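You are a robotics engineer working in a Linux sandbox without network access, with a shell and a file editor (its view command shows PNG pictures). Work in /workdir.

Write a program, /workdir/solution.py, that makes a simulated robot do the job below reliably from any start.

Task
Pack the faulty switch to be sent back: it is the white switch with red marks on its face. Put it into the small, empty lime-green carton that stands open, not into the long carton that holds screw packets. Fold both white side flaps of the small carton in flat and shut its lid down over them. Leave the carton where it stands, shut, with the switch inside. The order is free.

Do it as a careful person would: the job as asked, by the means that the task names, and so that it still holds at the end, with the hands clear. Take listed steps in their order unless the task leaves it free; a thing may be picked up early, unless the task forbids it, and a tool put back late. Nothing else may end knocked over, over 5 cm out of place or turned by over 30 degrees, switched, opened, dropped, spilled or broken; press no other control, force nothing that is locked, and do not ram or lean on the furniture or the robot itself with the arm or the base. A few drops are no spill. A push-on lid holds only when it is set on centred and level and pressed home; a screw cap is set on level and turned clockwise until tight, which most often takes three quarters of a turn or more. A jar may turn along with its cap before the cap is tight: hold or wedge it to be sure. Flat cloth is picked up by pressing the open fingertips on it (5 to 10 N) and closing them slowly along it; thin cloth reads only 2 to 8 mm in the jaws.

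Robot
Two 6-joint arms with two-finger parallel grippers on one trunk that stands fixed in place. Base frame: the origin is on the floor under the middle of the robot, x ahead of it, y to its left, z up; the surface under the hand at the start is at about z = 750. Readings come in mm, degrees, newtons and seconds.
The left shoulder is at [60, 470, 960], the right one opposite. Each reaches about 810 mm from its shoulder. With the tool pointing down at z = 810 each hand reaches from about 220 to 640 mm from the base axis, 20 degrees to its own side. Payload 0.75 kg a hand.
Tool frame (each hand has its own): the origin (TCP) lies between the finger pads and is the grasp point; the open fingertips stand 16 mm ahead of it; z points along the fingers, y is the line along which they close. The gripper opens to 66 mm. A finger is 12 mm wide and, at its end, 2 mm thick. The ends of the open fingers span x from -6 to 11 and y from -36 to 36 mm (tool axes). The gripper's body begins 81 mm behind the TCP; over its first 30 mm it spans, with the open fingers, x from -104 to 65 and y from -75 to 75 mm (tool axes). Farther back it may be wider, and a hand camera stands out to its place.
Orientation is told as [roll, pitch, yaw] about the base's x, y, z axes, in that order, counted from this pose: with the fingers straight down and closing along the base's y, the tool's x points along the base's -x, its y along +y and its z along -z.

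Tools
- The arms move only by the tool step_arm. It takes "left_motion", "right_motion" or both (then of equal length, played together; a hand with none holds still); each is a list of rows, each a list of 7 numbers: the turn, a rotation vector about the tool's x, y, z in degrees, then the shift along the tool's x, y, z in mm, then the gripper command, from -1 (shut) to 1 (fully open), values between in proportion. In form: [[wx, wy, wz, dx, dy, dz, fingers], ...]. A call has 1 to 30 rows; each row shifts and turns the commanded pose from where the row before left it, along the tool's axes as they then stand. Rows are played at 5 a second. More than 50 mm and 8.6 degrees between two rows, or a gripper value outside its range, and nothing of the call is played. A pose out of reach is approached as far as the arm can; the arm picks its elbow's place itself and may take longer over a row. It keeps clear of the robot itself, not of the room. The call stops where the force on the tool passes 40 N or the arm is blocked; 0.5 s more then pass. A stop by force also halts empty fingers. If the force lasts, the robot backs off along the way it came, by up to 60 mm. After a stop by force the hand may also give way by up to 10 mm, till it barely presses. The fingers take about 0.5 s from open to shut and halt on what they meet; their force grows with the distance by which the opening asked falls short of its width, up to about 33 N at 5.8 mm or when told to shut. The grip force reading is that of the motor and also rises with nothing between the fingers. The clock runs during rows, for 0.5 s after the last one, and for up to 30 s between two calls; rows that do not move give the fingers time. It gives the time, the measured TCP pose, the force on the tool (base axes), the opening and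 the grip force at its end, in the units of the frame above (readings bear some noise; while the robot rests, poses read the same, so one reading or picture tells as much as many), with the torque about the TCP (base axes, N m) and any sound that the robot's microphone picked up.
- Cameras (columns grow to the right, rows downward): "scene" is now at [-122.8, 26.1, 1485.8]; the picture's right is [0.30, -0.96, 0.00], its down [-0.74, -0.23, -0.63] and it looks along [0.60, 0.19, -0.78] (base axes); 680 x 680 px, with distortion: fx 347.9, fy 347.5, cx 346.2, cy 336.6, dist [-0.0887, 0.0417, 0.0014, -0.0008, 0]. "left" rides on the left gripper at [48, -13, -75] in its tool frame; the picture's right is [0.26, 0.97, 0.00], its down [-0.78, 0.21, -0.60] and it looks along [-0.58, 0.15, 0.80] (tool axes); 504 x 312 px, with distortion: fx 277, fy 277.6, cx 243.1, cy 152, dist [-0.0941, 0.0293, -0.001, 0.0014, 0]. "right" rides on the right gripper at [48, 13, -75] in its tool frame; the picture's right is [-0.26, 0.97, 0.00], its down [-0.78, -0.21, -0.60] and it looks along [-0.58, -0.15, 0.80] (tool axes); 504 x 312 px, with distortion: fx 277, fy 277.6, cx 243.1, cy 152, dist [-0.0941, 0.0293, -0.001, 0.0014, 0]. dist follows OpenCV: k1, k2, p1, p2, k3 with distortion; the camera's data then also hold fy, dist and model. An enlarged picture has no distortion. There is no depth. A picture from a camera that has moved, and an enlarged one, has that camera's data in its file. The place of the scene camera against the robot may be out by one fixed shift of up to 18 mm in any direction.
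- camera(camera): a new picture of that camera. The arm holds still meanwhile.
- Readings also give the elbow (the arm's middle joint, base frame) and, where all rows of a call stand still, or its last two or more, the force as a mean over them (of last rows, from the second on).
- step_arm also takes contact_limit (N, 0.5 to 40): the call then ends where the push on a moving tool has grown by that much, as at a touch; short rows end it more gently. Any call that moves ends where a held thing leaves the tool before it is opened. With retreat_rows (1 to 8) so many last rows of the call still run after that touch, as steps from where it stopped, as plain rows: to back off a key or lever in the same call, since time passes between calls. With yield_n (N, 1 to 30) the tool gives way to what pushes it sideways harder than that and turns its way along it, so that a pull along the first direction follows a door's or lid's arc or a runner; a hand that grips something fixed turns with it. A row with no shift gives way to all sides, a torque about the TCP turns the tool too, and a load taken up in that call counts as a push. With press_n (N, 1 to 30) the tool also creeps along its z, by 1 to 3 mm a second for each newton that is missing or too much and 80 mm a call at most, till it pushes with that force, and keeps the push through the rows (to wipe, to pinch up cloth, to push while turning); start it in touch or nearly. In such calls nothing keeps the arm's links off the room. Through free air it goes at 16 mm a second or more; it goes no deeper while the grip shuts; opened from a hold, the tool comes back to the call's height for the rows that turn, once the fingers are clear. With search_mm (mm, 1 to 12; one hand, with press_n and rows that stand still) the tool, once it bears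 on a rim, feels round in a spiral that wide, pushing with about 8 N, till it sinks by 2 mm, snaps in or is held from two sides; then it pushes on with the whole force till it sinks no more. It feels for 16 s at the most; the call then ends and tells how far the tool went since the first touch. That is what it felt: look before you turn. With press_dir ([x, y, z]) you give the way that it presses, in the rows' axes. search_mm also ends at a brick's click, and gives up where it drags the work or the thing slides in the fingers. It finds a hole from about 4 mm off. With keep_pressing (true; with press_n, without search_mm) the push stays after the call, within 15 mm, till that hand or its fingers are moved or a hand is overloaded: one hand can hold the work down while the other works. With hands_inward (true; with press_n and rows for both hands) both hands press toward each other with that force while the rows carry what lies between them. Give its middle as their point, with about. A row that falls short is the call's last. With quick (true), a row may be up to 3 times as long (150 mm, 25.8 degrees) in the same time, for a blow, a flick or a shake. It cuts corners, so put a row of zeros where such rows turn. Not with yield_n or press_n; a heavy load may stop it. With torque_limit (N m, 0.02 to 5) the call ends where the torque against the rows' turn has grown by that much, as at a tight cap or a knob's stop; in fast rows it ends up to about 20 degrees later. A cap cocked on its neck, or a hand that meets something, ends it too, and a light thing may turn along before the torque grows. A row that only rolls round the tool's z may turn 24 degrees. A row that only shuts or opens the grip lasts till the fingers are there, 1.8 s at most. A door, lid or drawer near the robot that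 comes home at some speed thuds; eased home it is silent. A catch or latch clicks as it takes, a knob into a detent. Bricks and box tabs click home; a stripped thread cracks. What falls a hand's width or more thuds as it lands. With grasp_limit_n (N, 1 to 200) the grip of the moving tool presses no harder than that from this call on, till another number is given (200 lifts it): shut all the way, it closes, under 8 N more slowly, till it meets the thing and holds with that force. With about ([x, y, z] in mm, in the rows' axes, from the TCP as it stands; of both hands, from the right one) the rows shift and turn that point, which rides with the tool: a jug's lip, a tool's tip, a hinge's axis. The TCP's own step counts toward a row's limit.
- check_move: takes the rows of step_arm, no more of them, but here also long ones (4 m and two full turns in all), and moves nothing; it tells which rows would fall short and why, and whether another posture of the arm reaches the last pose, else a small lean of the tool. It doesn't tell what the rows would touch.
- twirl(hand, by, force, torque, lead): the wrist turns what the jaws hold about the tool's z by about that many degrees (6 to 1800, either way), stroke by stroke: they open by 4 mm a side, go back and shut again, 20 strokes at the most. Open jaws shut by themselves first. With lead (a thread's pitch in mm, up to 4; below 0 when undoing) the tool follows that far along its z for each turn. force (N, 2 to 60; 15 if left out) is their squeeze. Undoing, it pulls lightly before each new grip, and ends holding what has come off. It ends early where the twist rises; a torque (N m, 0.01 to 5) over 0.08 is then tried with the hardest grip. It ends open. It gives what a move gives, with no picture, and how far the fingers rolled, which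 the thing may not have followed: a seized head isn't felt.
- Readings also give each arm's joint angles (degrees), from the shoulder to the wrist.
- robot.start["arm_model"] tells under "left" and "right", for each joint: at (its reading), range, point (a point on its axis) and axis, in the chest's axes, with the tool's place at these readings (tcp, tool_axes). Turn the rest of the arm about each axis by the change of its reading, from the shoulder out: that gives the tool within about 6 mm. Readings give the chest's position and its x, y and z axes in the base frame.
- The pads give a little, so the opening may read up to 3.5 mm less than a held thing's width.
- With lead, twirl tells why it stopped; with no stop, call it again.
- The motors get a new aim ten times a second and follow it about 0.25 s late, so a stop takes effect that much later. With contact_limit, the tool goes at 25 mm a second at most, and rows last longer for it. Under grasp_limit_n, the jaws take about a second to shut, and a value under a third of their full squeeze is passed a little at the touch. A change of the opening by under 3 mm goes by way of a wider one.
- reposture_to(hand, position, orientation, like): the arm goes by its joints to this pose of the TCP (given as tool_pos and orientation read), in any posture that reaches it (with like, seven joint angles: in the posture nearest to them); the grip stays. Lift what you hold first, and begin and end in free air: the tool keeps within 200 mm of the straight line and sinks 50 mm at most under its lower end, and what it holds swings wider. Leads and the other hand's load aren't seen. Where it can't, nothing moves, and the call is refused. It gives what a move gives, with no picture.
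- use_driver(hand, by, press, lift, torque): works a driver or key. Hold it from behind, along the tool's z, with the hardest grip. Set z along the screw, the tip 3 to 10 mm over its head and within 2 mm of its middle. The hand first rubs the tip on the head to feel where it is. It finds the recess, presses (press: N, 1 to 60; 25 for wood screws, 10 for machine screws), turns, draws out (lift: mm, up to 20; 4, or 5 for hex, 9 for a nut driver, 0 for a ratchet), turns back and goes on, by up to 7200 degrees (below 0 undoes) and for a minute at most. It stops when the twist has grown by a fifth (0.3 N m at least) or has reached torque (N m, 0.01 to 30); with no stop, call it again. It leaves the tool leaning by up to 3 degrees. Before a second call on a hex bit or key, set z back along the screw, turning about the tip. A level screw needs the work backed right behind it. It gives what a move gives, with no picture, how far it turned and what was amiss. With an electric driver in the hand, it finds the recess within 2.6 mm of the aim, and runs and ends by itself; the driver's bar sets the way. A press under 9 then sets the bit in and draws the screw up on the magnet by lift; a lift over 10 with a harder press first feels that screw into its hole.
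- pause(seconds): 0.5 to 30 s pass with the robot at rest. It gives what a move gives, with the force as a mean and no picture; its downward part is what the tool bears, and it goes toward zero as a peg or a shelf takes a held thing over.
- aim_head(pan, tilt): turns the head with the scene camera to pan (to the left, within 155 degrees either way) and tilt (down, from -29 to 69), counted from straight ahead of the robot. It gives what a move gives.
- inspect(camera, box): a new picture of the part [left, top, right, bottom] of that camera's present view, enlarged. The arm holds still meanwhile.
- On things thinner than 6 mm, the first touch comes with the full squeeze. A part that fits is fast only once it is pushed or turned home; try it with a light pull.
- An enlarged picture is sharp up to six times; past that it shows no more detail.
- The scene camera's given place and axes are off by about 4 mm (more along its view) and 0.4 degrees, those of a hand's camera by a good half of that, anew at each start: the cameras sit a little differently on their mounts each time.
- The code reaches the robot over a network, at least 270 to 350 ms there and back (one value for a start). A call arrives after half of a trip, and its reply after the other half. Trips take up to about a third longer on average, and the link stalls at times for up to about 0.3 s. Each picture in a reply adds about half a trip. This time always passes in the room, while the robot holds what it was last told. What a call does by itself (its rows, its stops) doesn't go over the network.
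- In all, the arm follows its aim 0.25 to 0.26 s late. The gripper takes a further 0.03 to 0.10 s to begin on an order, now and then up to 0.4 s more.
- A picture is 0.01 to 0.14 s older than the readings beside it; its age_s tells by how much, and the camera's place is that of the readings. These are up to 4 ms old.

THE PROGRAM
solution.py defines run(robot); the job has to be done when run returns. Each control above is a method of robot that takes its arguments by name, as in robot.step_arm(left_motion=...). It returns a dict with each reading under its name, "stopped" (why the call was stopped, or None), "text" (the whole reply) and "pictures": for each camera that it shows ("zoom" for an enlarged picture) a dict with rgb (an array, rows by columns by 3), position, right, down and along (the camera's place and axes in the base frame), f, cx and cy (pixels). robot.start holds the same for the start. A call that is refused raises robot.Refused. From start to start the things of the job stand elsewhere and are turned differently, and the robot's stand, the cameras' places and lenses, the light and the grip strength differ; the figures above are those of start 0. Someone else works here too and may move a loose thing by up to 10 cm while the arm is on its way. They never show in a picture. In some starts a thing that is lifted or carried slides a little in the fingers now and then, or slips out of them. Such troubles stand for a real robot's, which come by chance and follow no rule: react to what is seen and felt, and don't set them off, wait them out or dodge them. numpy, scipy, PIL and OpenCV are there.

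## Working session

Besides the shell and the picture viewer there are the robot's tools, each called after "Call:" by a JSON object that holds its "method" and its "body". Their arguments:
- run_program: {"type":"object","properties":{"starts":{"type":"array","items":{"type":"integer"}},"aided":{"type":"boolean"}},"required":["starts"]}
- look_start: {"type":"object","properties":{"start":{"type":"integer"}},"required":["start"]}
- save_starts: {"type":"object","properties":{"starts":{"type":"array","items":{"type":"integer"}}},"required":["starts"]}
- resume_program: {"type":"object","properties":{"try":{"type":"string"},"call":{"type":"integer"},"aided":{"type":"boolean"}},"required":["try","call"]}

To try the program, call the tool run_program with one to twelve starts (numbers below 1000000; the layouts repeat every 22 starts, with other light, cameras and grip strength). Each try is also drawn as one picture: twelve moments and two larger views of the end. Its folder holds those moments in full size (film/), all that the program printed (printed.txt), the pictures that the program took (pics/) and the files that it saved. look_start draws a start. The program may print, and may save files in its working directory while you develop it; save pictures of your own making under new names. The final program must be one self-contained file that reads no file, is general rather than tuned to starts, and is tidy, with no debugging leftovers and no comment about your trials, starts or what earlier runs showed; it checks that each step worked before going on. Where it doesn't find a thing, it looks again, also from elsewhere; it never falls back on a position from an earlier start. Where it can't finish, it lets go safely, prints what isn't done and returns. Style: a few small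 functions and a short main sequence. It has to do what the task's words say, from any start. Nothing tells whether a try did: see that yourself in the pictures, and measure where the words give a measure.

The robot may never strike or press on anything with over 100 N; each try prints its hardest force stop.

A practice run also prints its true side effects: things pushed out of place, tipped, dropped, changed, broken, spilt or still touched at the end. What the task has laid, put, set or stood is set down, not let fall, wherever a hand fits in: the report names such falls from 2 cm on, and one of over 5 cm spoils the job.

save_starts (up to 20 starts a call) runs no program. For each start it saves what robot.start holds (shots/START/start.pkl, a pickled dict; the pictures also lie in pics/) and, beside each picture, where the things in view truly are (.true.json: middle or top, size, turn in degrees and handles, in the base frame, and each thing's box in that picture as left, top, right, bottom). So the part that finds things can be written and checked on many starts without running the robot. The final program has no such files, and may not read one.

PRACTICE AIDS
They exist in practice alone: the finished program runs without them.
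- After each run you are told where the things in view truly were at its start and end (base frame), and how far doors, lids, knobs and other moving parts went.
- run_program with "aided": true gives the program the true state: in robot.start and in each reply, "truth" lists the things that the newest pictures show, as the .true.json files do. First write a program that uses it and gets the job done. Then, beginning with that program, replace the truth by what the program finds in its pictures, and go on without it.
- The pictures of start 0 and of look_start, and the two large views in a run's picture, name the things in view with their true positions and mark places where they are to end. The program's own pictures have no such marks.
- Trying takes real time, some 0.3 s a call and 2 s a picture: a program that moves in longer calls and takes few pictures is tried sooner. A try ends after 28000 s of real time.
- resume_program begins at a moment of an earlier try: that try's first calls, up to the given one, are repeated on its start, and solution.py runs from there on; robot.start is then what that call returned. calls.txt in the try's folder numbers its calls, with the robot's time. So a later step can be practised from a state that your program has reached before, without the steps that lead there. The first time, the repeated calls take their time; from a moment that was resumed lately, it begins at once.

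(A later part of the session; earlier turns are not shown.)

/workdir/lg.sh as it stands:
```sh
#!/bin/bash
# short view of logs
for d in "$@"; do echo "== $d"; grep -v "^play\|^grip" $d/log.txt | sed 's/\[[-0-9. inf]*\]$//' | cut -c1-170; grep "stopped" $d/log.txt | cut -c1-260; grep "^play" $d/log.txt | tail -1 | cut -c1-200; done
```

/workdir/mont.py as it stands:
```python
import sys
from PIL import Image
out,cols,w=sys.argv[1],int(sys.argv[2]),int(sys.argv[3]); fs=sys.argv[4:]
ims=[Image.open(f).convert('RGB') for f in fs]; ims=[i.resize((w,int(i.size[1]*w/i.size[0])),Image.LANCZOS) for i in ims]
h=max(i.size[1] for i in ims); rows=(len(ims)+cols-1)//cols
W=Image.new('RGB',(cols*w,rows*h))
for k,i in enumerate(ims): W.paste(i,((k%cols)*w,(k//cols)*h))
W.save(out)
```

View /tmp/m.png

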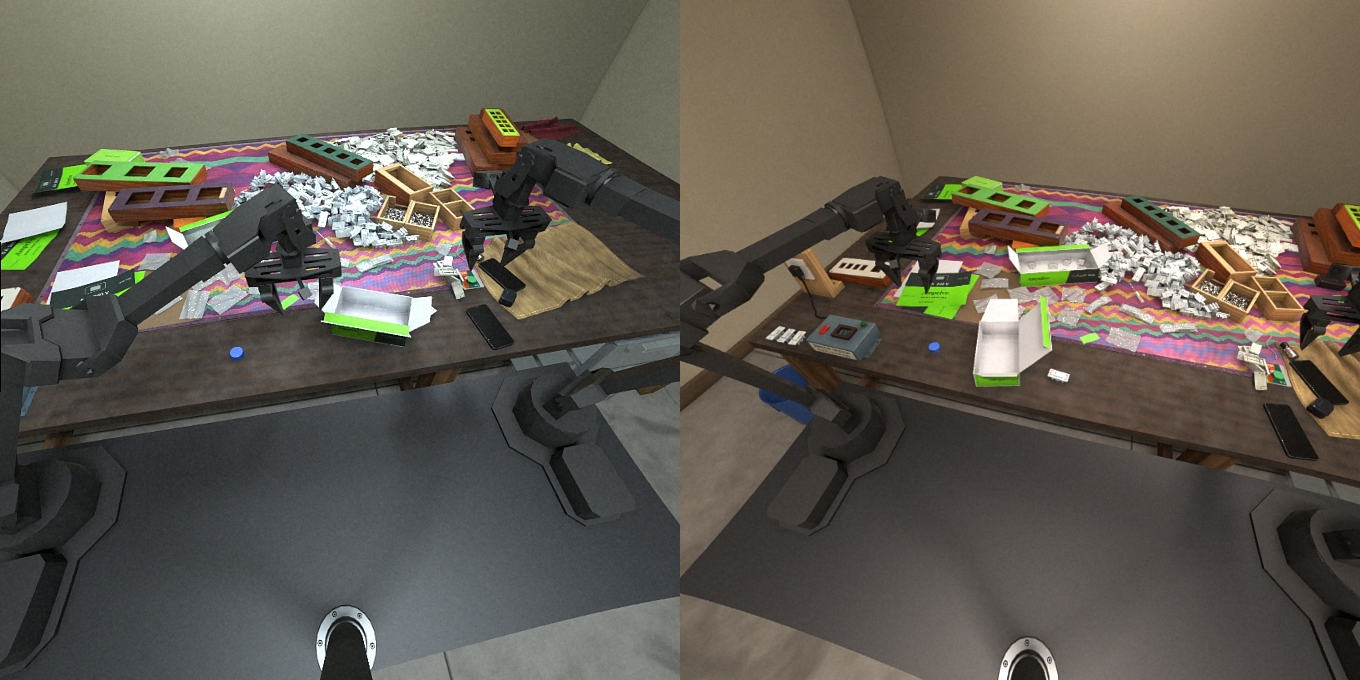

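Call:
{"method": "run_program", "body": {"starts": [35,28,30,31], "aided": true}}

```text
start 35: the program ran to its end; ended at 224 s after 119 calls; force stops 0; side effects: none; picture: runs/012_start35/film.png
truly, at the start (base frame, mm): red-crossed returned switch middle [455.0, -357.0, 758.0], turned 29.0 degrees; small lime carton middle [437.0, -191.0, 784.0], turned 67.0 degrees; small lime carton left flap middle [383.0, -299.0, 839.0], turned to 130.2 degrees (shut 0.0, open 175.0); small lime carton right flap middle [476.0, -77.0, 839.0], turned to 130.0 degrees (shut 0.0, open 175.0); small lime carton lid middle [337.0, -149.0, 869.0], turned to 130.4 degrees (shut 0.0, open 170.0); blue bottle cap middle [395.0, 183.0, 758.0], turned -90.0 degrees; spare phone middle [364.0, -518.0, 755.0], turned -82.0 degrees; piano switch rocker middle [455.0, -357.0, 769.0], turned to 0.0 degrees (shut 0.0, open 10.0); blanking plate middle [504.0, -476.0, 768.0], turned 180.0 degrees; green card scrap middle [560.0, 34.0, 753.0], its own corners [[531.0, 50.0, 753.0], [566.0, 2.0, 753.0], [589.0, 18.0, 752.0], [554.0, 66.0, 754.0]], 100% lying open; earbud case lid middle [449.0, -618.0, 774.0], turned to -0.0 degrees (shut 0.0, open 100.0); blanking plate middle [568.0, -465.0, 782.0], turned -97.0 degrees; clear wrapper middle [584.0, -75.0, 754.0], its own corners [[613.0, -132.0, 752.0], [630.0, -33.0, 752.0], [560.0, -17.0, 755.0], [535.0, -113.0, 752.0]], 98% lying open; earbud case middle [449.0, -616.0, 760.0], turned -42.0 degrees; blanking plate middle [553.0, -473.0, 766.0], turned 37.0 degrees; blanking plate middle [556.0, -500.0, 765.0], turned -180.0 degrees
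truly, at the end (base frame, mm): small lime carton middle [438.0, -194.0, 784.0], turned 68.0 degrees; small lime carton left flap middle [405.0, -253.0, 814.0], turned to 0.0 degrees (shut 0.0, open 175.0); small lime carton right flap middle [456.0, -130.0, 814.0], turned to 0.0 degrees (shut 0.0, open 175.0); small lime carton lid middle [444.0, -197.0, 816.0], turned to -0.0 degrees (shut 0.0, open 170.0); spare phone middle [364.0, -518.0, 755.0], turned -82.0 degrees; blanking plate middle [504.0, -476.0, 768.0], turned 180.0 degrees; earbud case lid middle [449.0, -618.0, 774.0], turned to -0.0 degrees (shut 0.0, open 100.0); earbud case middle [449.0, -616.0, 760.0], turned -42.0 degrees; blanking plate middle [568.0, -465.0, 782.0], turned -97.0 degrees; blanking plate middle [553.0, -473.0, 766.0], turned 37.0 degrees; green bottle cap middle [541.0, -538.0, 762.0], turned -90.0 degrees; blanking plate middle [556.0, -500.0, 765.0], turned -180.0 degrees; fennel sachet middle [555.0, -539.0, 754.0], its own corners [[514.0, -504.0, 754.0], [514.0, -574.0, 754.0], [595.0, -574.0, 754.0], [595.0, -504.0, 754.0]], 100% lying open; blanking plate middle [592.0, -461.0, 764.0], turned -96.0 degrees; blanking plate middle [626.0, -489.0, 774.0], turned 152.0 degrees; black phone middle [549.0, -649.0, 759.0], turned -71.0 degrees
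truly, parts that move: small lime carton left flap turns from 0 (shut) to 175 (open) degrees: 130.2 at the start, -0 to 130.2 on the way, 0 at the end; small lime carton right flap turns from 0 (shut) to 175 (open) degrees: 130 at the start, -0 to 130.3 on the way, 0 at the end; small lime carton lid turns from 0 (shut) to 170 (open) degrees: 130.4 at the start, -0 to 131.4 on the way, -0 at the end; piano switch rocker turns from 0 (shut) to 10 (open) degrees: 0 at the start, 0 to 0 on the way, -0 at the end; earbud case lid turns from 0 (shut) to 100 (open) degrees: -0 at the start, -0 to -0 on the way, -0 at the end; piano switch rocker turns from 0 (shut) to 10 (open) degrees: 0 at the start, 0 to 0 on the way, 0 at the end; piano switch rocker turns from 0 (shut) to 10 (open) degrees: 0 at the start, 0 to 0 on the way, 0 at the end; piano switch rocker turns from 0 (shut) to 10 (open) degrees: 0 at the start, 0 to 0 on the way, 0 at the end
Done: the switch is in the carton, with the flaps folded in and the lid shut.

start 28: the program ran to its end; ended at 230 s after 123 calls; force stops 0; side effects: none; picture: runs/012_start28/film.png
truly, at the start (base frame, mm): red-crossed returned switch middle [420.0, -26.0, 758.0], turned 83.0 degrees; small lime carton middle [284.0, 105.0, 782.0], turned -101.0 degrees; small lime carton left flap middle [313.0, 222.0, 838.0], turned to 130.0 degrees (shut 0.0, open 175.0); small lime carton right flap middle [268.0, -14.0, 838.0], turned to 130.0 degrees (shut 0.0, open 175.0); small lime carton lid middle [389.0, 85.0, 870.0], turned to 130.2 degrees (shut 0.0, open 170.0); piano switch rocker middle [420.0, -26.0, 769.0], turned to 0.0 degrees (shut 0.0, open 10.0); blue bottle cap middle [345.0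, 411.0, 758.0], turned -90.0 degrees; green card scrap middle [510.0, -16.0, 753.0], its own corners [[481.0, 0.0, 753.0], [516.0, -48.0, 753.0], [539.0, -32.0, 752.0], [504.0, 16.0, 754.0]], 100% lying open; clear wrapper middle [549.0, 264.0, 756.0], its own corners [[491.0, 238.0, 756.0], [597.0, 223.0, 753.0], [607.0, 289.0, 760.0], [502.0, 307.0, 753.0]], 100% lying open; clear wrapper middle [534.0, -125.0, 754.0], its own corners [[563.0, -182.0, 752.0], [580.0, -83.0, 752.0], [510.0, -67.0, 755.0], [485.0, -163.0, 752.0]], 98% lying open; clear wrapper middle [583.0, 361.0, 757.0], its own corners [[528.0, 375.0, 755.0], [583.0, 305.0, 755.0], [638.0, 345.0, 762.0], [585.0, 415.0, 758.0]], 100% lying open; clear wrapper middle [554.0, 167.0, 755.0], its own corners [[495.0, 186.0, 753.0], [565.0, 104.0, 753.0], [614.0, 150.0, 755.0], [546.0, 228.0, 757.0]], 98% lying open; clear wrapper middle [598.0, 61.0, 755.0], its own corners [[552.0, 36.0, 752.0], [626.0, 18.0, 764.0], [645.0, 82.0, 752.0], [567.0, 105.0, 754.0]], 95% lying open; small brown card middle [635.0, 351.0, 753.0], its own corners [[488.0, 246.0, 753.0], [788.0, 255.0, 752.0], [781.0, 455.0, 752.0], [482.0, 446.0, 752.0]], 100% lying open; clear wrapper middle [660.0, 258.0, 756.0], its own corners [[646.0, 198.0, 755.0], [718.0, 253.0, 756.0], [672.0, 316.0, 767.0], [603.0, 268.0, 754.0]], 98% lying open; piano switch rocker middle [659.0, -16.0, 771.0], turned to 0.0 degrees (shut 0.0, open 10.0)
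truly, at the end (base frame, mm): red-crossed returned switch middle [289.0, 124.0, 760.0], turned 79.0 degrees; small lime carton middle [280.0, 99.0, 782.0], turned -100.0 degrees; small lime carton left flap middle [299.0, 163.0, 813.0], turned to 0.0 degrees (shut 0.0, open 175.0); small lime carton right flap middle [275.0, 32.0, 813.0], turned to 0.0 degrees (shut 0.0, open 175.0); small lime carton lid middle [273.0, 100.0, 815.0], turned to -0.0 degrees (shut 0.0, open 170.0); blanking plate middle [454.0, -526.0, 768.0], turned 180.0 degrees; blue bottle cap middle [345.0, 411.0, 758.0], turned -90.0 degrees; spare phone middle [314.0, -568.0, 755.0], turned -82.0 degrees; blanking plate middle [518.0, -515.0, 782.0], turned -97.0 degrees; blanking plate middle [503.0, -523.0, 766.0], turned 37.0 degrees; blanking plate middle [506.0, -550.0, 765.0], turned -180.0 degrees; green bottle cap middle [491.0, -588.0, 762.0], turned -90.0 degrees; earbud case lid middle [399.0, -668.0, 774.0], turned to -0.0 degrees (shut 0.0, open 100.0); blanking plate middle [542.0, -511.0, 764.0], turned -96.0 degrees; earbud case middle [399.0, -666.0, 760.0], turned -42.0 degrees; fennel sachet middle [505.0, -589.0, 754.0], its own corners [[464.0, -554.0, 754.0], [464.0, -624.0, 754.0], [545.0, -624.0, 754.0], [545.0, -554.0, 754.0]], 100% lying open
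truly, parts that move: small lime carton left flap turns from 0 (shut) to 175 (open) degrees: 130 at the start, -0 to 130.1 on the way, 0 at the end; small lime carton right flap turns from 0 (shut) to 175 (open) degrees: 130 at the start, -0 to 130.2 on the way, 0 at the end; small lime carton lid turns from 0 (shut) to 170 (open) degrees: 130.2 at the start, -0 to 130.9 on the way, -0 at the end; piano switch rocker turns from 0 (shut) to 10 (open) degrees: 0 at the start, 0 to 0 on the way, 0 at the end; piano switch rocker turns from 0 (shut) to 10 (open) degrees: 0 at the start, 0 to 0 on the way, 0 at the end; earbud case lid turns from 0 (shut) to 100 (open) degrees: -0 at the start, -0 to -0 on the way, -0 at the end; piano switch rocker turns from 0 (shut) to 10 (open) degrees: 0 at the start, 0 to 0 on the way, 0 at the end; red tester power switch turns from -7 (shut) to 7 (open) degrees: -7 at the start, -7 to -7 on the way, -7 at the end
Done: the switch is in the carton, with the flaps folded in and the lid shut.

start 30: the program ran to its end; ended at 290 s after 149 calls; force stops 0; side effects: none; picture: runs/012_start30/film.png
truly, at the start (base frame, mm): red-crossed returned switch middle [399.0, -169.0, 758.0], turned -154.0 degrees; small lime carton middle [368.0, 114.0, 782.0], turned 115.0 degrees; small lime carton left flap middle [413.0, 3.0, 838.0], turned to 130.0 degrees (shut 0.0, open 175.0); small lime carton right flap middle [311.0, 219.0, 838.0], turned to 130.0 degrees (shut 0.0, open 175.0); small lime carton lid middle [272.0, 68.0, 870.0], turned to 130.2 degrees (shut 0.0, open 170.0); piano switch rocker middle [399.0, -169.0, 769.0], turned to 0.0 degrees (shut 0.0, open 10.0); green card scrap middle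 [510.0, -66.0, 753.0], its own corners [[481.0, -50.0, 753.0], [516.0, -99.0, 753.0], [539.0, -82.0, 752.0], [504.0, -34.0, 754.0]], 100% lying open; clear wrapper middle [534.0, -175.0, 754.0], its own corners [[563.0, -232.0, 752.0], [580.0, -133.0, 752.0], [510.0, -117.0, 755.0], [485.0, -214.0, 752.0]], 98% lying open; blue bottle cap middle [345.0, 453.0, 758.0], turned -90.0 degrees; clear wrapper middle [549.0, 214.0, 756.0], its own corners [[491.0, 188.0, 756.0], [597.0, 173.0, 753.0], [607.0, 239.0, 760.0], [502.0, 257.0, 753.0]], 100% lying open; clear wrapper middle [598.0, 11.0, 755.0], its own corners [[552.0, -14.0, 752.0], [626.0, -32.0, 764.0], [645.0, 32.0, 752.0], [567.0, 55.0, 754.0]], 95% lying open; clear wrapper middle [554.0, 116.0, 755.0], its own corners [[495.0, 136.0, 753.0], [565.0, 54.0, 753.0], [614.0, 100.0, 755.0], [546.0, 177.0, 757.0]], 98% lying open; clear wrapper middle [583.0, 310.0, 757.0], its own corners [[529.0, 325.0, 755.0], [583.0, 255.0, 755.0], [638.0, 295.0, 762.0], [585.0, 365.0, 758.0]], 100% lying open; piano switch rocker middle [659.0, -66.0, 771.0], turned to 0.0 degrees (shut 0.0, open 10.0); wrapped piano switch middle [659.0, -66.0, 761.0], turned -35.0 degrees; clear switch sleeve middle [675.0, -77.0, 761.0], its own corners [[614.0, -61.0, 762.0], [712.0, -129.0, 757.0], [736.0, -95.0, 757.0], [639.0, -26.0, 762.0]], 85% lying open
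truly, at the end (base frame, mm): red-crossed returned switch middle [360.0, 119.0, 760.0], turned 25.0 degrees; small lime carton middle [363.0, 123.0, 782.0], turned 115.0 degrees; small lime carton left flap middle [385.0, 60.0, 813.0], turned to 0.0 degrees (shut 0.0, open 175.0); small lime carton right flap middle [329.0, 180.0, 813.0], turned to 0.0 degrees (shut 0.0, open 175.0); small lime carton lid middle [370.0, 126.0, 815.0], turned to -0.0 degrees (shut 0.0, open 170.0); blue bottle cap middle [345.0, 453.0, 758.0], turned -90.0 degrees; blanking plate middle [454.0, -576.0, 768.0], turned 180.0 degrees; blanking plate middle [518.0, -565.0, 782.0], turned -97.0 degrees; spare phone middle [314.0, -618.0, 755.0], turned -82.0 degrees; blanking plate middle [503.0, -573.0, 766.0], turned 37.0 degrees; blanking plate middle [505.0, -600.0, 765.0], turned -180.0 degrees; blanking plate middle [542.0, -561.0, 764.0], turned -97.0 degrees; green bottle cap middle [491.0, -638.0, 762.0], turned -90.0 degrees; earbud case lid middle [399.0, -718.0, 774.0], turned to -0.0 degrees (shut 0.0, open 100.0); fennel sachet middle [504.0, -639.0, 754.0], its own corners [[464.0, -604.0, 754.0], [464.0, -674.0, 754.0], [545.0, -674.0, 754.0], [545.0, -604.0, 754.0]], 100% lying open; blanking plate middle [576.0, -589.0, 774.0], turned 152.0 degrees
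truly, parts that move: small lime carton left flap turns from 0 (shut) to 175 (open) degrees: 130 at the start, -0 to 130.1 on the way, 0 at the end; small lime carton right flap turns from 0 (shut) to 175 (open) degrees: 130 at the start, -0 to 130.2 on the way, 0 at the end; small lime carton lid turns from 0 (shut) to 170 (open) degrees: 130.2 at the start, -0 to 130.8 on the way, -0 at the end; piano switch rocker turns from 0 (shut) to 10 (open) degrees: 0 at the start, 0 to 0 on the way, 0 at the end; piano switch rocker turns from 0 (shut) to 10 (open) degrees: 0 at the start, 0 to 0 on the way, 0 at the end; earbud case lid turns from 0 (shut) to 100 (open) degrees: -0 at the start, -0 to -0 on the way, -0 at the end; red tester power switch turns from -7 (shut) to 7 (open) degrees: -7 at the start, -7 to -7 on the way, -7 at the end; piano switch rocker turns from 0 (shut) to 10 (open) degrees: 0 at the start, 0 to 0 on the way, 0 at the end
Done: the switch is in the carton, with the flaps folded in and the lid shut.

start 31: the program ran to its end; ended at 216 s after 41 calls; force stops 0; side effects: none; picture: runs/012_start31/film.png
truly, at the start (base frame, mm): red-crossed returned switch middle [383.0, 56.0, 758.0], turned 83.0 degrees; small lime carton middle [411.0, 244.0, 782.0], turned -165.0 degrees; small lime carton left flap middle [529.0, 268.0, 838.0], turned to 130.0 degrees (shut 0.0, open 175.0); small lime carton right flap middle [297.0, 206.0, 838.0], turned to 130.3 degrees (shut 0.0, open 175.0); small lime carton lid middle [438.0, 141.0, 870.0], turned to 130.1 degrees (shut 0.0, open 170.0); blanking plate middle [504.0, -526.0, 768.0], turned 180.0 degrees; spare phone middle [364.0, -568.0, 755.0], turned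 -82.0 degrees; blanking plate middle [568.0, -515.0, 782.0], turned -97.0 degrees; blanking plate middle [553.0, -523.0, 766.0], turned 37.0 degrees; blanking plate middle [556.0, -550.0, 765.0], turned -180.0 degrees; green bottle cap middle [541.0, -588.0, 762.0], turned -90.0 degrees; earbud case lid middle [449.0, -668.0, 774.0], turned to -0.0 degrees (shut 0.0, open 100.0); blanking plate middle [592.0, -511.0, 764.0], turned -96.0 degrees; earbud case middle [449.0, -666.0, 760.0], turned -42.0 degrees; fennel sachet middle [555.0, -589.0, 754.0], its own corners [[514.0, -554.0, 754.0], [514.0, -624.0, 754.0], [595.0, -624.0, 754.0], [595.0, -554.0, 754.0]], 100% lying open; blanking plate middle [626.0, -539.0, 774.0], turned 152.0 degrees
truly, at the end (base frame, mm): red-crossed returned switch middle [383.0, 56.0, 758.0], turned 83.0 degrees; small lime carton middle [411.0, 244.0, 782.0], turned -165.0 degrees; small lime carton left flap middle [529.0, 268.0, 838.0], turned to 130.0 degrees (shut 0.0, open 175.0); small lime carton right flap middle [297.0, 206.0, 838.0], turned to 130.3 degrees (shut 0.0, open 175.0); small lime carton lid middle [438.0, 141.0, 870.0], turned to 130.1 degrees (shut 0.0, open 170.0); blue bottle cap middle [395.0, 454.0, 758.0], turned -90.0 degrees; spare phone middle [364.0, -568.0, 755.0], turned -82.0 degrees; blanking plate middle [504.0, -526.0, 768.0], turned 180.0 degrees; blanking plate middle [568.0, -515.0, 782.0], turned -97.0 degrees; earbud case lid middle [449.0, -668.0, 774.0], turned to -0.0 degrees (shut 0.0, open 100.0); blanking plate middle [553.0, -523.0, 766.0], turned 37.0 degrees; blanking plate middle [556.0, -550.0, 765.0], turned -180.0 degrees; earbud case middle [449.0, -666.0, 760.0], turned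 -42.0 degrees; green bottle cap middle [541.0, -588.0, 762.0], turned -90.0 degrees; blanking plate middle [592.0, -511.0, 764.0], turned -96.0 degrees; fennel sachet middle [555.0, -589.0, 754.0], its own corners [[514.0, -554.0, 754.0], [514.0, -624.0, 754.0], [595.0, -624.0, 754.0], [595.0, -554.0, 754.0]], 100% lying open
truly, parts that move: small lime carton left flap turns from 0 (shut) to 175 (open) degrees: 130 at the start, 130 to 130 on the way, 130 at the end; small lime carton right flap turns from 0 (shut) to 175 (open) degrees: 130.3 at the start, 130.3 to 130.3 on the way, 130.3 at the end; small lime carton lid turns from 0 (shut) to 170 (open) degrees: 130.1 at the start, 130.1 to 130.1 on the way, 130.1 at the end; earbud case lid turns from 0 (shut) to 100 (open) degrees: -0 at the start, -0 to -0 on the way, -0 at the end; piano switch rocker turns from 0 (shut) to 10 (open) degrees: 0 at the start, 0 to 0 on the way, 0 at the end; red tester power switch turns from -7 (shut) to 7 (open) degrees: -7 at the start, -7 to -7 on the way, -7 at the end; piano switch rocker turns from 0 (shut) to 10 (open) degrees: 0 at the start, 0 to 0 on the way, 0 at the end; piano switch rocker turns from 0 (shut) to 10 (open) degrees: 0 at the start, 0 to 0 on the way, 0 at the end
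Setback: the switch is no longer where it was
Setback: the switch is no longer where it was
Setback: the switch is no longer where it was
Setback: the switch is no longer where it was
Setback: the switch is no longer where it was
Setback: the switch is no longer where it was
Not done: the switch is not in the carton, and the carton is not shut.
```

```bash
cd /workdir && ./lg.sh runs/012_start31 | head -30; ls runs/012_start31/pics | head -60
```

```text
== runs/012_start31
fit 1 231.5 [406.  246.7 759.1] -164.1 [130.1 130.  130.5] 
fit 2 72.5 [409.3 247.5 754.6] -164.7 [135.6 130.  131.3] 
fit 3 165.0 [389.7 259.  761.2] -162.7 [134.2 130.2 130.3] 
sight right [0. 0. 0.] [ 6.   1.3 -3.9] 
fit 4 116.5 [411.7 236.5 753.3] -163.5 [133.6 130.8 129.4] 
sight left [0. 0. 0.] [-2.6  3.6 -0.9] 
routes (np.float64(92.8), 'left', array([382.,  62., 754.,   3.,  25., -96.]), array([409., 248., 764.,  -5.,  -8., 105.])) (np.float64(126.1), 'right', array([381.,  51.
spot None
trouble the switch is no longer where it was
fit 5 91.5 [409.2 247.6 750. ] -164.7 [135.9 130.  131.3] 
routes (np.float64(92.8), 'left', array([382.,  62., 754.,   3.,  25., -96.]), array([409., 248., 764.,  -5.,  -8., 105.])) (np.float64(126.0), 'right', array([381.,  51.
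spot None
trouble the switch is no longer where it was
fit 6 81.5 [409.1 247.6 750. ] -164.7 [135.8 130.  131.3] 
routes (np.float64(92.8), 'left', array([382.,  62., 754.,   3.,  25., -96.]), array([409., 248., 764.,  -5.,  -8., 105.])) (np.float64(126.0), 'right', array([381.,  51.
spot None
trouble the switch is no longer where it was
fit 7 83.0 [409.2 247.6 750. ] -164.7 [135.8 130.  131.3] 
routes (np.float64(92.8), 'left', array([382.,  62., 754.,   3.,  25., -96.]), array([409., 248., 764.,  -5.,  -8., 105.])) (np.float64(126.0), 'right', array([381.,  51.
spot None
trouble the switch is no longer where it was
fit 8 81.0 [409.2 247.6 750.1] -164.7 [135.9 130.  131.3] 
routes (np.float64(92.8), 'left', array([382.,  62., 754.,   3.,  25., -96.]), array([409., 248., 764.,  -5.,  -8., 105.])) (np.float64(125.9), 'right', array([381.,  51.
spot None
trouble the switch is no longer where it was
fit 9 84.5 [409.2 247.6 750. ] -164.7 [135.9 130.  131.4] 
routes (np.float64(92.8), 'left', array([382.,  62., 754.,   3.,  25., -96.]), array([409., 248., 764.,  -5.,  -8., 105.])) (np.float64(126.0), 'right', array([381.,  51.
spot None
trouble the switch is no longer where it was
000_left.json
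000_left.png
000_right.json
000_right.png
000_scene.json
000_scene.png
004_scene.json
004_scene.png
005_scene.json
005_scene.png
006_zoom.json
006_zoom.png
009_right.json
009_right.png
013_left.json
013_left.png
016_zoom.json
016_zoom.png
019_left.json
019_left.png
021_zoom.json
021_zoom.png
023_zoom.json
023_zoom.png
026_left.json
026_left.png
028_zoom.json
028_zoom.png
030_zoom.json
030_zoom.png
033_left.json
033_left.png
035_zoom.json
035_zoom.png
036_zoom.json
036_zoom.png
040_left.json
040_left.png
042_zoom.json
042_zoom.png
043_zoom.json
043_zoom.png
046_left.json
046_left.png
048_zoom.json
048_zoom.png
049_zoom.json
049_zoom.png
052_left.json
052_left.png
```

```bash
cd /workdir && grep "^play" runs/012_start31/log.txt | sed -n 6,12p | cut -c1-200; python3 mont.py /tmp/m.png 2 600 runs/012_start31/pics/019_left.png runs/012_start31/pics/016_zoom.png runs/012_start31/fit02.png runs/012_start31/fit03.png
```

```text
play l 22.6 travel<park [ 351  472 1064    0    0    0] err [0.6 2.2 3.8] Fz -8.4 gap 66.0   T [411 244 782] -165 0 [130 130.3 130.1] sw [383 56 758] 83 0
play l 50.0 travel<line_up [379  21 959  15   9 -97] err [  0.7   0.8 -19.7] Fz 6.1 gap 46.0   T [411 244 782] -165 0 [130 130.3 130.1] sw [383 56 758] 83 0
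play l 54.7 travel<park [ 350  470 1063    1    0    0] err [-0.4 -0.6  3. ] Fz -8.5 gap 46.0   T [411 244 782] -165 0 [130 130.3 130.1] sw [383 56 758] 83 0
play l 81.1 travel<line_up [379  20 982  16   7 -96] err [1.3 0.1 3.2] Fz 3.0 gap 46.0   T [411 244 782] -165 0 [130 130.3 130.1] sw [383 56 758] 83 0
play l 85.9 travel<park [ 350  471 1061    0    0    0] err [-0.   0.4  1. ] Fz -8.8 gap 46.0   T [411 244 782] -165 0 [130 130.3 130.1] sw [383 56 758] 83 0
play l 113.4 travel<line_up [377  20 973  15   7 -96] err [-0.4 -0.1 -5.1] Fz 5.5 gap 46.0   T [411 244 782] -165 0 [130 130.3 130.1] sw [383 56 758] 83 0
play l 118.1 travel<park [ 348  468 1063    0    0    0] err [-2.5 -1.6  2.6] Fz -9.1 gap 46.0   T [411 244 782] -165 0 [130 130.3 130.1] sw [383 56 758] 83 0
```

View /tmp/m.png

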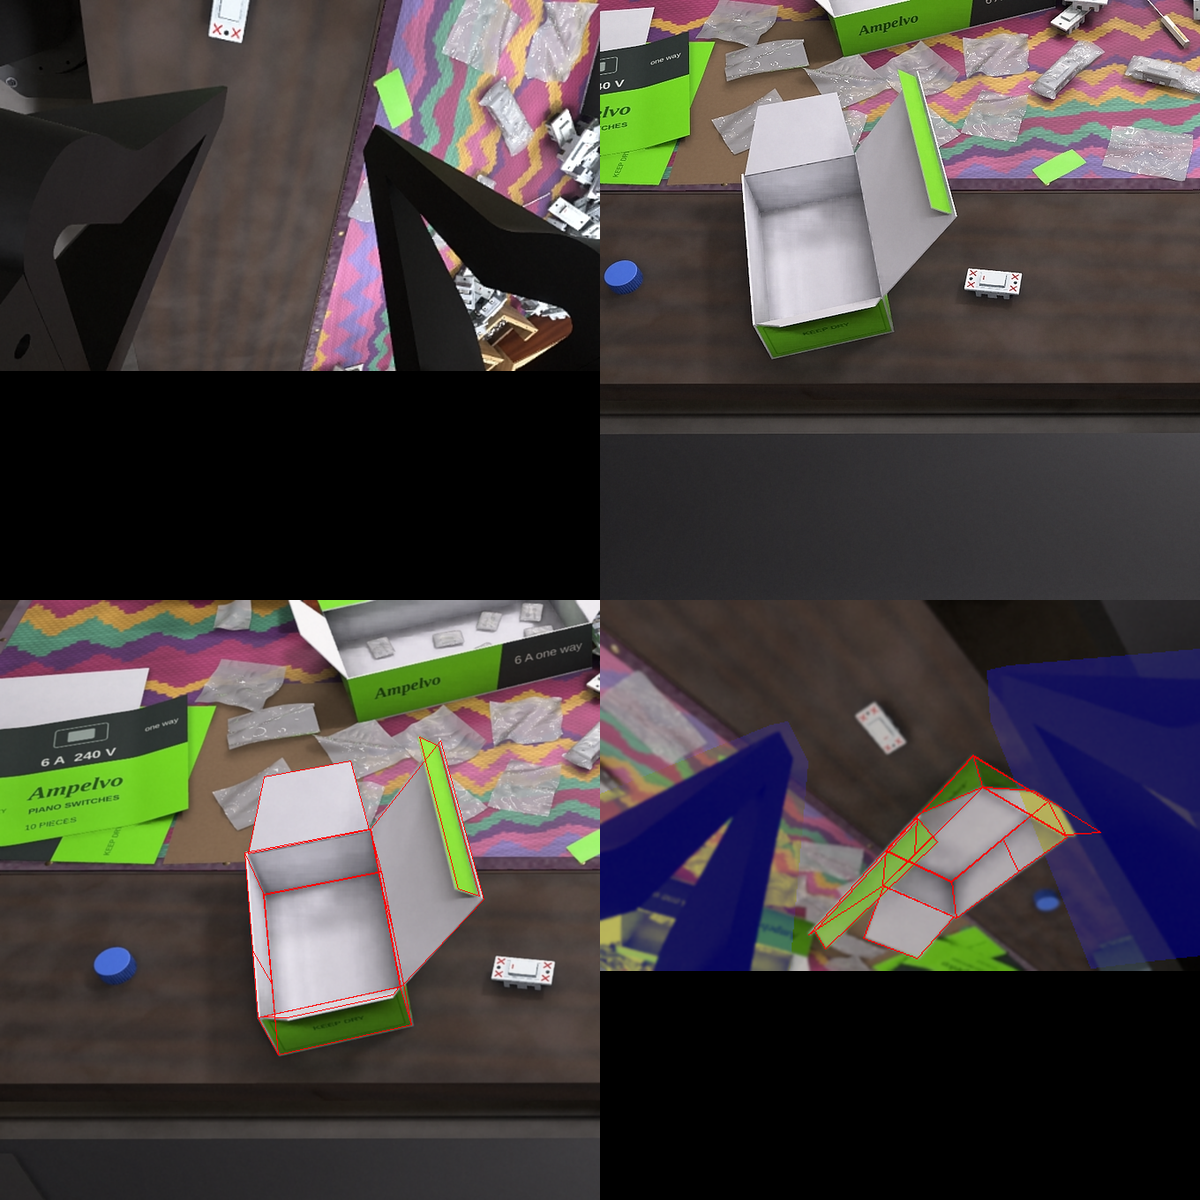

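```bash
cd /workdir && for s in 35 28 30; do echo == $s; grep -v "^fit" runs/012_start$s/log.txt | grep -E "routes|spot|pick_up|set_down|line_up|trouble|short|sight" | sed 's/T \[.*\] sw/sw/' | cut -c1-190; done
```

```text
== 35
play r 13.7 travel<sight [ 328 -276 1013    0   -1   36] err [0.8 0.7 3.1] Fz -4.5 gap 66.1   sw [455 -357 758] 29 0
sight right [0. 0. 0.] [12.4  3.6  4.2] [ 1.4 -1.   0.1]
play l 21.3 travel<sight [ 319   28 1013    1    0  -59] err [-0.5 -2.3  2.6] Fz -10.7 gap 66.1   sw [455 -357 758] 29 0
sight left [0. 0. 0.] [13.8 -7.5  8.7] [-0.5 -0.8 -0.9]
spot None
spot None
spot [ 465.1 -353.4  750. ] -150.7
routes
play r 49.6 travel<sight [ 329 -278 1012    0    0   35] err [ 2.3 -0.6  1.8] Fz -6.0 gap 66.1   sw [455 -357 758] 29 0
sight right [12.4  3.6  4.2] [-0.   0.7  1.6] [-0.1  0.4 -0.1]
routes (np.float64(86.5), 'right', array([ 456., -358.,  754.,    9.,    5.,   29.]), array([ 468., -143.,  756.,    1.,   10.,   67.]))
play r 89.2 travel<line_up [ 369 -407  969    9    5   29] err [1.6 1.2 2.3] Fz 6.8 gap 46.0   sw [455 -357 758] 29 0
spot [ 466.9 -351.1  750. ] -150.7
play r 92.8 line_up<pick_up [ 433 -371  827    9    5   29] err [-0.2 -1.4  0.8] Fz 7.4 gap 46.0   sw [455 -357 758] 29 0
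spot [ 469.7 -356.4  751. ] -151.1
play r 94.7 line_up<pick_up [ 449 -368  793    8    5   29] err [ 0.1 -0.3 -1. ] Fz 5.4 gap 46.0   sw [455 -357 758] 29 0
spot [ 470.3 -357.1  751.6] -151.2
play r 96.7 pick_up<pack_switch [ 459 -363  770    9    5   28] err [ 0.2  0.1 -0.6] Fz 6.3 gap 46.0   sw [455 -357 758] 29 0
play r 98.2 pick_up<pack_switch [ 461 -361  756    9    5   29] err [-0.1  0.6  0.6] Fz 7.8 gap 46.0   sw [455 -357 758] 29 0
play r 99.3 press<pick_up [ 462 -362  756    9    5   29] err [0.4 0.5 1.1] Fz 12.4 gap 46.4   sw [455 -357 758] 29 0
play r 100.4 press<pick_up [ 462 -362  756    9    5   29] err [0.8 0.3 3.5] Fz 19.3 gap 46.4   sw [455 -357 758] 29 0
play r 101.5 press<pick_up [ 462 -362  756    9    5   29] err [0.8 0.3 6.1] Fz 22.3 gap 46.4   sw [455 -357 758] 29 0
play r 102.6 press<pick_up [ 462 -362  756    9    5   29] err [-0.1  0.   0. ] Fz 13.1 gap 46.4   sw [455 -357 758] 29 0
grip r 104.5 pick_up<pack_switch [ 462 -359  756    9    5   29] err  Fz 10.9 gap 24.3   sw [456 -357 759] 29 0
play r 113.2 travel<set_down [ 468 -160  847    1   10   67] err [ 2.2 -1.1  1. ] Fz 5.9 gap 23.9   sw [458 -152 848] 67 2
play r 115.5 set_down<carry [ 469 -144  770    1   10   67] err [ 1.4  0.9 -0.3] Fz 4.3 gap 23.9   sw [458 -137 772] 67 2
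play r 116.6 press<set_down [ 469 -143  763    1   10   67] err [ 1.7 -0.7  0.3] Fz 6.0 gap 23.9   sw [459 -136 765] 67 2
play r 117.7 press<set_down [ 470 -143  761    2   10   67] err [ 2.6 -0.2  0.2] Fz 4.9 gap 23.9   sw [459 -136 762] 67 2
play r 118.8 press<set_down [ 470 -143  761    1   10   67] err [ 2.3 -0.   2.7] Fz 4.8 gap 23.9   sw [459 -135 762] 67 2
play r 119.9 press<set_down [ 470 -143  761    1   10   67] err [ 2.3 -0.   5.1] Fz 10.9 gap 23.9   sw [459 -135 762] 67 2
play r 121.0 press<set_down [ 470 -142  761    2   10   67] err [ 0.6  0.7 -0.1] Fz 7.0 gap 23.9   sw [460 -135 762] 67 2
grip r 123.3 set_down<carry [ 470 -142  761    2   10   67] err  Fz 0.7 gap 38.0   sw [460 -135 762] 67 1
play r 125.8 set_down<carry [ 458 -180  841    1    9   67] err [ 0.1 -2.4 -6.2] Fz -4.9 gap 38.0   sw [460 -136 762] 67 1
grip r 128.5 set_down<carry [ 457 -179  841    0    9   68] err  Fz 0.4 gap 66.1   sw [460 -136 762] 67 1
spot [ 477.1 -130.   750. ] -112.4
play r 142.7 travel<sight [ 329 -277 1011    1    0   36] err [1.7 0.4 1. ] Fz -4.0 gap 66.1   sw [460 -136 762] 67 1
sight right [12.4  4.   5. ] [-4.1  2.7 -1.8] [-0.4 -0.9 -0.2]
play r 183.8 travel<sight [ 324 -279 1009    0    1   36] err [-2.   1.5 -0.5] Fz -3.9 gap 65.7   sw [458 -139 762] 67 1
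sight right [10.4  5.3  4.1] [-1.6  2.2 -2.2] [-0.5 -0.7 -0.2]
== 28
play r 16.4 travel<sight [ 229  -36 1013    0    0   68] err [-3.7 -0.2  2.6] Fz -7.3 gap 66.0   sw [420 -26 758] 83 0
sight right [0. 0. 0.] [ 4.2 -7.7 -3.6] [-1.7 -2.   1. ]
play l 24.2 travel<sight [ 208  229 1011    1    0  -58] err [-0.2 -2.1  0.5] Fz -4.0 gap 66.0   sw [420 -26 758] 83 0
sight left [0. 0. 0.] [ 8.5 -7.1 -5.4] [-1.  -2.2 -1.9]
spot [427.  -29.8 750. ] -96.8
routes (np.float64(98.2), 'right', array([425., -26., 754., -10.,  21.,  83.]), array([292., 129., 756.,   7.,  19.,  79.])) (np.float64(175.4), 'right', array([426., -35., 754.,   4.,  35.,
play r 52.2 travel<line_up [ 453 -171  960  -10   21   83] err [-0.4  0.3 -3.1] Fz 6.8 gap 46.0   sw [420 -26 758] 83 0
spot [432.8 -32.1 750. ] -97.7
play r 55.7 line_up<pick_up [438 -70 826 -10  21  83] err [-3.9  1.7  2.1] Fz 4.3 gap 46.0   sw [420 -26 758] 83 0
play r 57.0 line_up<pick_up [439 -69 826 -10  21  83] err [-3.   2.4  2.5] Fz 0.6 gap 46.0   sw [420 -26 758] 83 0
play r 58.2 line_up<pick_up [440 -72 823 -10  21  83] err [-1.7 -0.  -0.7] Fz 4.9 gap 46.0   sw [420 -26 758] 83 0
spot [429.5 -30.3 750.1] -98.0
play r 59.9 line_up<pick_up [432 -47 791 -10  21  82] err [-1.5  1.1 -0.7] Fz 3.4 gap 46.0   sw [420 -26 758] 83 0
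spot [428.5 -30.5 750.9] -98.1
play r 61.9 pick_up<pack_switch [429 -32 769  -9  22  82] err [ 0.   0.5 -0.8] Fz 4.9 gap 46.0   sw [420 -26 758] 83 0
play r 63.3 pick_up<pack_switch [428 -27 760  -9  22  82] err [ 1.6 -0.9  4.9] Fz 9.9 gap 45.6   sw [420 -26 758] 83 0
play r 64.4 press<pick_up [430 -27 759  -9  22  82] err [3.1 0.  5.1] Fz 10.8 gap 45.2   sw [420 -26 758] 83 0
play r 65.4 press<pick_up [430 -26 760  -9  22  82] err [0.1 0.1 0.1] Fz 6.5 gap 45.2   sw [420 -26 758] 83 0
grip r 67.2 pick_up<pack_switch [430 -26 759  -9  22  82] err  Fz 4.1 gap 25.6   sw [425 -24 759] 85 2
play r 76.3 travel<set_down [281  97 844   8  18  80] err [ 0.3 -0.7 -2.2] Fz 0.0 gap 25.6   sw [280 98 844] 79 15
play r 78.6 set_down<carry [293 125 770   8  19  79] err [ 2.3  1.1 -1.4] Fz 3.6 gap 25.6   sw [291 125 770] 78 15
play r 79.7 press<set_down [293 129 763   7  19  79] err [ 0.6  0.3 -0.4] Fz 2.7 gap 25.6   sw [292 129 763] 78 14
play r 80.7 press<set_down [293 130 763   7  19  79] err [1.  1.8 2.2] Fz 5.1 gap 25.6   sw [292 131 763] 78 14
play r 81.7 press<set_down [293 131 763   7  19  79] err [1.  1.9 4.6] Fz 5.9 gap 25.6   sw [292 131 763] 78 14
play r 82.8 press<set_down [293 130 763   7  19  79] err [ 0.  -0.2  0. ] Fz 3.4 gap 25.6   sw [292 131 763] 78 14
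grip r 84.6 set_down<carry [292 129 761   7  19  79] err  Fz 2.6 gap 37.6   sw [293 130 760] 79 0
play r 87.2 set_down<carry [274  79 845   7  19  79] err [-2.4  1.3  1. ] Fz -4.2 gap 37.6   sw [293 130 760] 79 0
grip r 89.1 set_down<carry [274  78 845   7  19  79] err  Fz -3.5 gap 65.6   sw [293 130 760] 79 0
spot [299.8 129.7 750. ] -102.1
play l 103.1 travel<sight [ 208  228 1005    0    1  -58] err [-0.2 -2.4 -4.6] Fz -4.3 gap 66.0   sw [293 130 760] 79 0
sight left [ 8.5 -7.1 -5.4] [-0.6  0.5 -0.2] [-0.  -0.   0.1]
play l 146.6 travel<sight [ 210  235 1013    0    0  -58] err [1.8 4.3 3.1] Fz -5.0 gap 66.0   sw [293 130 760] 79 0
sight left [ 8.2 -6.9 -5.5] [-1.4 -4.1  0.8] [ 0.7 -0.3  0.5]
play l 190.9 travel<sight [ 208  225 1010    0    0  -58] err [ 0.1 -2.   0. ] Fz -3.3 gap 66.0   sw [292 126 760] 79 0
sight left [ 7.5 -8.9 -5.1] [-2.9 -3.  -1. ] [ 0.1 -0.4  0.5]
== 30
play r 16.3 travel<sight [ 293  -15 1012    1    0   63] err [-0.3  1.6  2.2] Fz -9.2 gap 66.1   sw [399 -169 758] -154 0
sight right [0. 0. 0.] [-4.   4.9  0.1] [-1.9  0.5 -1.8]
play l 24.4 travel<sight [ 267  238 1013    0    0  -48] err [ 0.8 -0.2  3.3] Fz -3.8 gap 66.1   sw [399 -169 758] -154 0
sight left [0. 0. 0.] [-0.2 17.7  4.1] [0.7 1.3 1.6]
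routes (np.float64(147.7), 'right', array([ 394., -158.,  754.,    0.,    0.,   26.]), array([ 303., -100.,  756.,   -2.,   10.,    0.]))
play r 41.8 travel<line_up [ 336 -187  973    1    0   26] err [ 0.1 -0.6  3.1] Fz -3.4 gap 45.8   sw [399 -169 758] -154 0
spot [ 398.1 -162.3  750. ] -154.8
play r 45.4 line_up<pick_up [ 382 -166  830    0    0   25] err [-2.4  2.6  1.1] Fz 5.6 gap 45.8   sw [399 -169 758] -154 0
play r 46.7 line_up<pick_up [ 383 -168  827    0    0   25] err [-1.1  0.7 -1.7] Fz 3.1 gap 45.8   sw [399 -169 758] -154 0
spot [ 397.9 -160.9  749.8] -154.7
play r 48.5 line_up<pick_up [ 393 -163  795    0    0   26] err [0.9 0.5 1.6] Fz 4.8 gap 45.8   sw [399 -169 758] -154 0
spot [ 398.  -160.6  749.9] -154.7
play r 50.5 pick_up<pack_switch [ 399 -160  769    0    0   26] err [1.2 0.7 0.3] Fz 4.7 gap 45.8   sw [399 -169 758] -154 0
play r 52.1 pick_up<pack_switch [ 398 -160  753    0    0   25] err [ 0.2  0.2 -0.4] Fz 4.4 gap 45.8   sw [399 -169 758] -154 0
play r 53.2 press<pick_up [ 399 -159  753    0    0   25] err [ 0.6  1.5 -0. ] Fz 1.8 gap 45.8   sw [399 -169 758] -154 0
play r 54.2 press<pick_up [ 399 -160  751    0    0   25] err [1.  0.4 0.1] Fz 4.6 gap 45.8   sw [399 -169 758] -154 0
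play r 55.3 press<pick_up [ 399 -160  751    0    0   25] err [1.1 0.2 2.2] Fz 10.0 gap 46.2   sw [399 -169 758] -154 0
play r 56.4 press<pick_up [ 399 -160  751    0    0   25] err [1.2 0.3 4.7] Fz 15.0 gap 46.2   sw [399 -169 758] -154 0
play r 57.4 press<pick_up [ 399 -160  751    0    0   25] err [-0.  -0.1  0.1] Fz 6.1 gap 46.2   sw [399 -169 758] -154 0
grip r 59.3 pick_up<pack_switch [ 401 -163  751    0    0   25] err  Fz 11.8 gap 23.4   sw [402 -175 759] -155 0
play r 67.3 travel<set_down [ 306 -116  847   -2   10    0] err [-0.2 -0.1  1.2] Fz 5.7 gap 23.4   sw [307 -126 854] -179 10
play r 69.5 set_down<carry [ 303 -103  771   -2   10    0] err [-0.9 -0.2 -0.1] Fz 4.3 gap 23.4   sw [304 -114 778] -179 10
play r 70.7 press<set_down [304 -98 764  -2  10   0] err [0.7 2.  1. ] Fz 4.4 gap 23.4   sw [305 -109 772] -179 10
play r 71.8 press<set_down [ 304 -100  760   -2   10    0] err [ 0.9  0.  -0.4] Fz 5.6 gap 23.4   sw [305 -111 768] -179 10
play r 72.8 press<set_down [303 -99 758  -2  10   0] err [-0.1  0.8 -0.6] Fz 6.4 gap 23.4   sw [304 -110 765] -179 10
play r 73.9 press<set_down [ 302 -102  755   -2    9    0] err [-0.6 -2.1 -1. ] Fz 4.1 gap 23.4   sw [303 -113 762] -179 10
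play r 75.0 press<set_down [305 -99 754  -2  10   0] err [1.9 1.4 0.7] Fz 6.1 gap 23.4   sw [306 -110 761] -179 10
play r 76.0 press<set_down [305 -96 754  -2  11   0] err [2.3 3.5 3.1] Fz 13.9 gap 23.4   sw [306 -108 761] -179 11
play r 77.1 press<set_down [305 -97 754  -2  11   0] err [2.3 3.4 5.6] Fz 12.5 gap 23.4   sw [306 -108 761] -179 11
play r 78.2 press<set_down [305 -97 754  -2  10   0] err [-0.1 -0.   0.1] Fz 5.9 gap 23.4   sw [306 -108 761] -179 11
grip r 80.9 set_down<carry [305 -94 756  -1  11   0] err  Fz 0.2 gap 38.1   sw [305 -105 758] 178 0
play r 83.6 set_down<carry [ 286 -119  851   -2    9    0] err [-0.4 -2.  -0.9] Fz -4.9 gap 38.5   sw [305 -107 758] 179 0
grip r 85.5 set_down<carry [ 284 -120  851   -2    9    0] err  Fz -5.6 gap 66.1   sw [305 -107 758] 179 0
spot [ 304.6 -100.2  750. ] -2.1
routes (np.float64(78.5), 'left', array([ 298., -100.,  754.,   30.,   -1.,   -2.]), array([ 366.,  125.,  764.,   -7.,   -7., -155.])) (np.float64(171.9), 'right', array([ 312., -100.,  754
play l 109.1 travel<line_up [114 -93 950  31  -3  -3] err [-3.3  0.8 -9.9] Fz -4.4 gap 45.8   sw [305 -107 758] 179 0
spot [300.8 -94.3 750. ] 178.1
play l 112.8 line_up<pick_up [239 -94 824  30  -1  -2] err [ 0.7 -1.8  2.6] Fz 4.2 gap 45.8   sw [305 -107 758] 179 0
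play l 114.0 line_up<pick_up [239 -93 821  30  -1  -2] err [ 1.1 -1.3 -0.3] Fz 0.0 gap 45.8   sw [305 -107 758] 179 0
spot [303.1 -95.1 751.5] 177.6
play l 116.1 line_up<pick_up [269 -96 795  30  -2  -2] err [ 1.1 -2.5  3. ] Fz 4.1 gap 45.8   sw [305 -107 758] 179 0
play l 117.6 line_up<pick_up [269 -93 790  30  -1  -2] err [ 0.7  0.4 -2.1] Fz 4.6 gap 45.8   sw [305 -107 758] 179 0
spot [303.6 -95.1 752.5] -2.3
play l 119.6 pick_up<pack_switch [289 -96 772  30  -1  -3] err [ 0.2 -1.1  0.4] Fz 4.3 gap 45.8   sw [305 -107 758] 179 0
play l 121.1 pick_up<pack_switch [296 -97 761  30  -1  -3] err [-1.  -1.9  4.5] Fz 10.8 gap 46.9   sw [305 -107 758] 179 0
play l 122.1 press<pick_up [297 -98 761  30  -1  -2] err [-0.7 -2.7  5. ] Fz 9.6 gap 46.5   sw [305 -107 758] 179 0
play l 123.2 press<pick_up [297 -97 761  30  -1  -2] err [0.  0.2 0. ] Fz 7.5 gap 46.2   sw [305 -107 758] 179 0
grip l 125.1 pick_up<pack_switch [297 -98 761  30  -2  -2] err  Fz 6.3 gap 25.9   sw [306 -110 759] 179 0
play l 137.2 travel<set_down [ 377  137  855   -7   -7 -155] err [-1.2  1.   1.3] Fz 5.2 gap 25.9   sw [373 120 852] 27 22
play l 139.5 set_down<carry [ 368  128  778   -8   -7 -155] err [-0.   0.9 -0.4] Fz 5.8 gap 25.9   sw [365 111 775] 27 22
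play l 140.5 press<set_down [ 366  126  770   -8   -7 -155] err [-0.2  0.5 -0.8] Fz 5.7 gap 25.9   sw [363 109 768] 27 22
play l 141.6 press<set_down [ 366  126  770   -8   -7 -155] err [-0.5  0.3  1.2] Fz 8.3 gap 25.9   sw [362 109 767] 27 22
play l 142.7 press<set_down [ 366  126  770   -7   -7 -155] err [-0.1  0.1  3.4] Fz 10.6 gap 25.9   sw [363 109 767] 27 21
play l 143.8 press<set_down [ 368  126  768   -7   -7 -155] err [1.4 0.5 4.5] Fz 10.8 gap 25.9   sw [364 109 766] 26 17
play l 144.8 press<set_down [ 369  126  766   -7   -7 -155] err [2.7 0.6 4.8] Fz 10.9 gap 25.9   sw [364 108 764] 26 12
play l 145.9 press<set_down [ 370  126  763   -7   -7 -155] err [3.3 0.2 4.7] Fz 10.3 gap 25.9   sw [364 108 762] 25 6
play l 147.0 press<set_down [ 369  126  760   -7   -7 -155] err [3.  0.1 4.2] Fz 10.7 gap 25.2   sw [363 108 761] 25 1
play l 148.1 press<set_down [ 369  126  760   -7   -7 -155] err [3.  0.1 6.5] Fz 16.5 gap 25.2   sw [363 108 761] 25 1
play l 149.2 press<set_down [ 369  126  760   -7   -7 -155] err [0. 0. 0.] Fz 7.7 gap 25.2   sw [363 108 761] 25 1
grip l 151.3 set_down<carry [ 369  126  760   -7   -7 -155] err  Fz 0.3 gap 38.1   sw [363 108 760] 26 0
play l 153.9 set_down<carry [ 396  144  860   -8   -7 -155] err [-0.8 -0.8  4.5] Fz -8.9 gap 38.1   sw [363 108 760] 26 0
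grip l 155.8 set_down<carry [ 397  145  862   -7   -7 -155] err  Fz -8.0 gap 66.1   sw [363 108 760] 26 0
spot [360.  119.7 750. ] -154.2
play l 170.4 travel<sight [ 267  235 1013    1    0  -49] err [ 1.1 -0.9  3.1] Fz -4.1 gap 66.1   sw [363 108 760] 26 0
sight left [-0.2 17.7  4.1] [1.  0.6 0.3] [-0.2  0.3 -0.1]
play l 212.8 travel<sight [ 262  246 1011    1    0  -48] err [ 1.6 -0.4  1.1] Fz -4.0 gap 66.1   sw [359 118 760] 25 0
sight left [ 0.3 18.   4.2] [-0.7 -1.2 -0.2] [ 0.4 -0.3  0.1]
play l 249.1 travel<sight [ 260  248 1010    0    0  -49] err [1.3 0.4 0.1] Fz -4.5 gap 66.1   sw [359 119 760] 25 0
sight left [-0.1 17.4  4.1] [-7.3 -4.9 -3. ] [ 1.1 -1.9  0.5]
```

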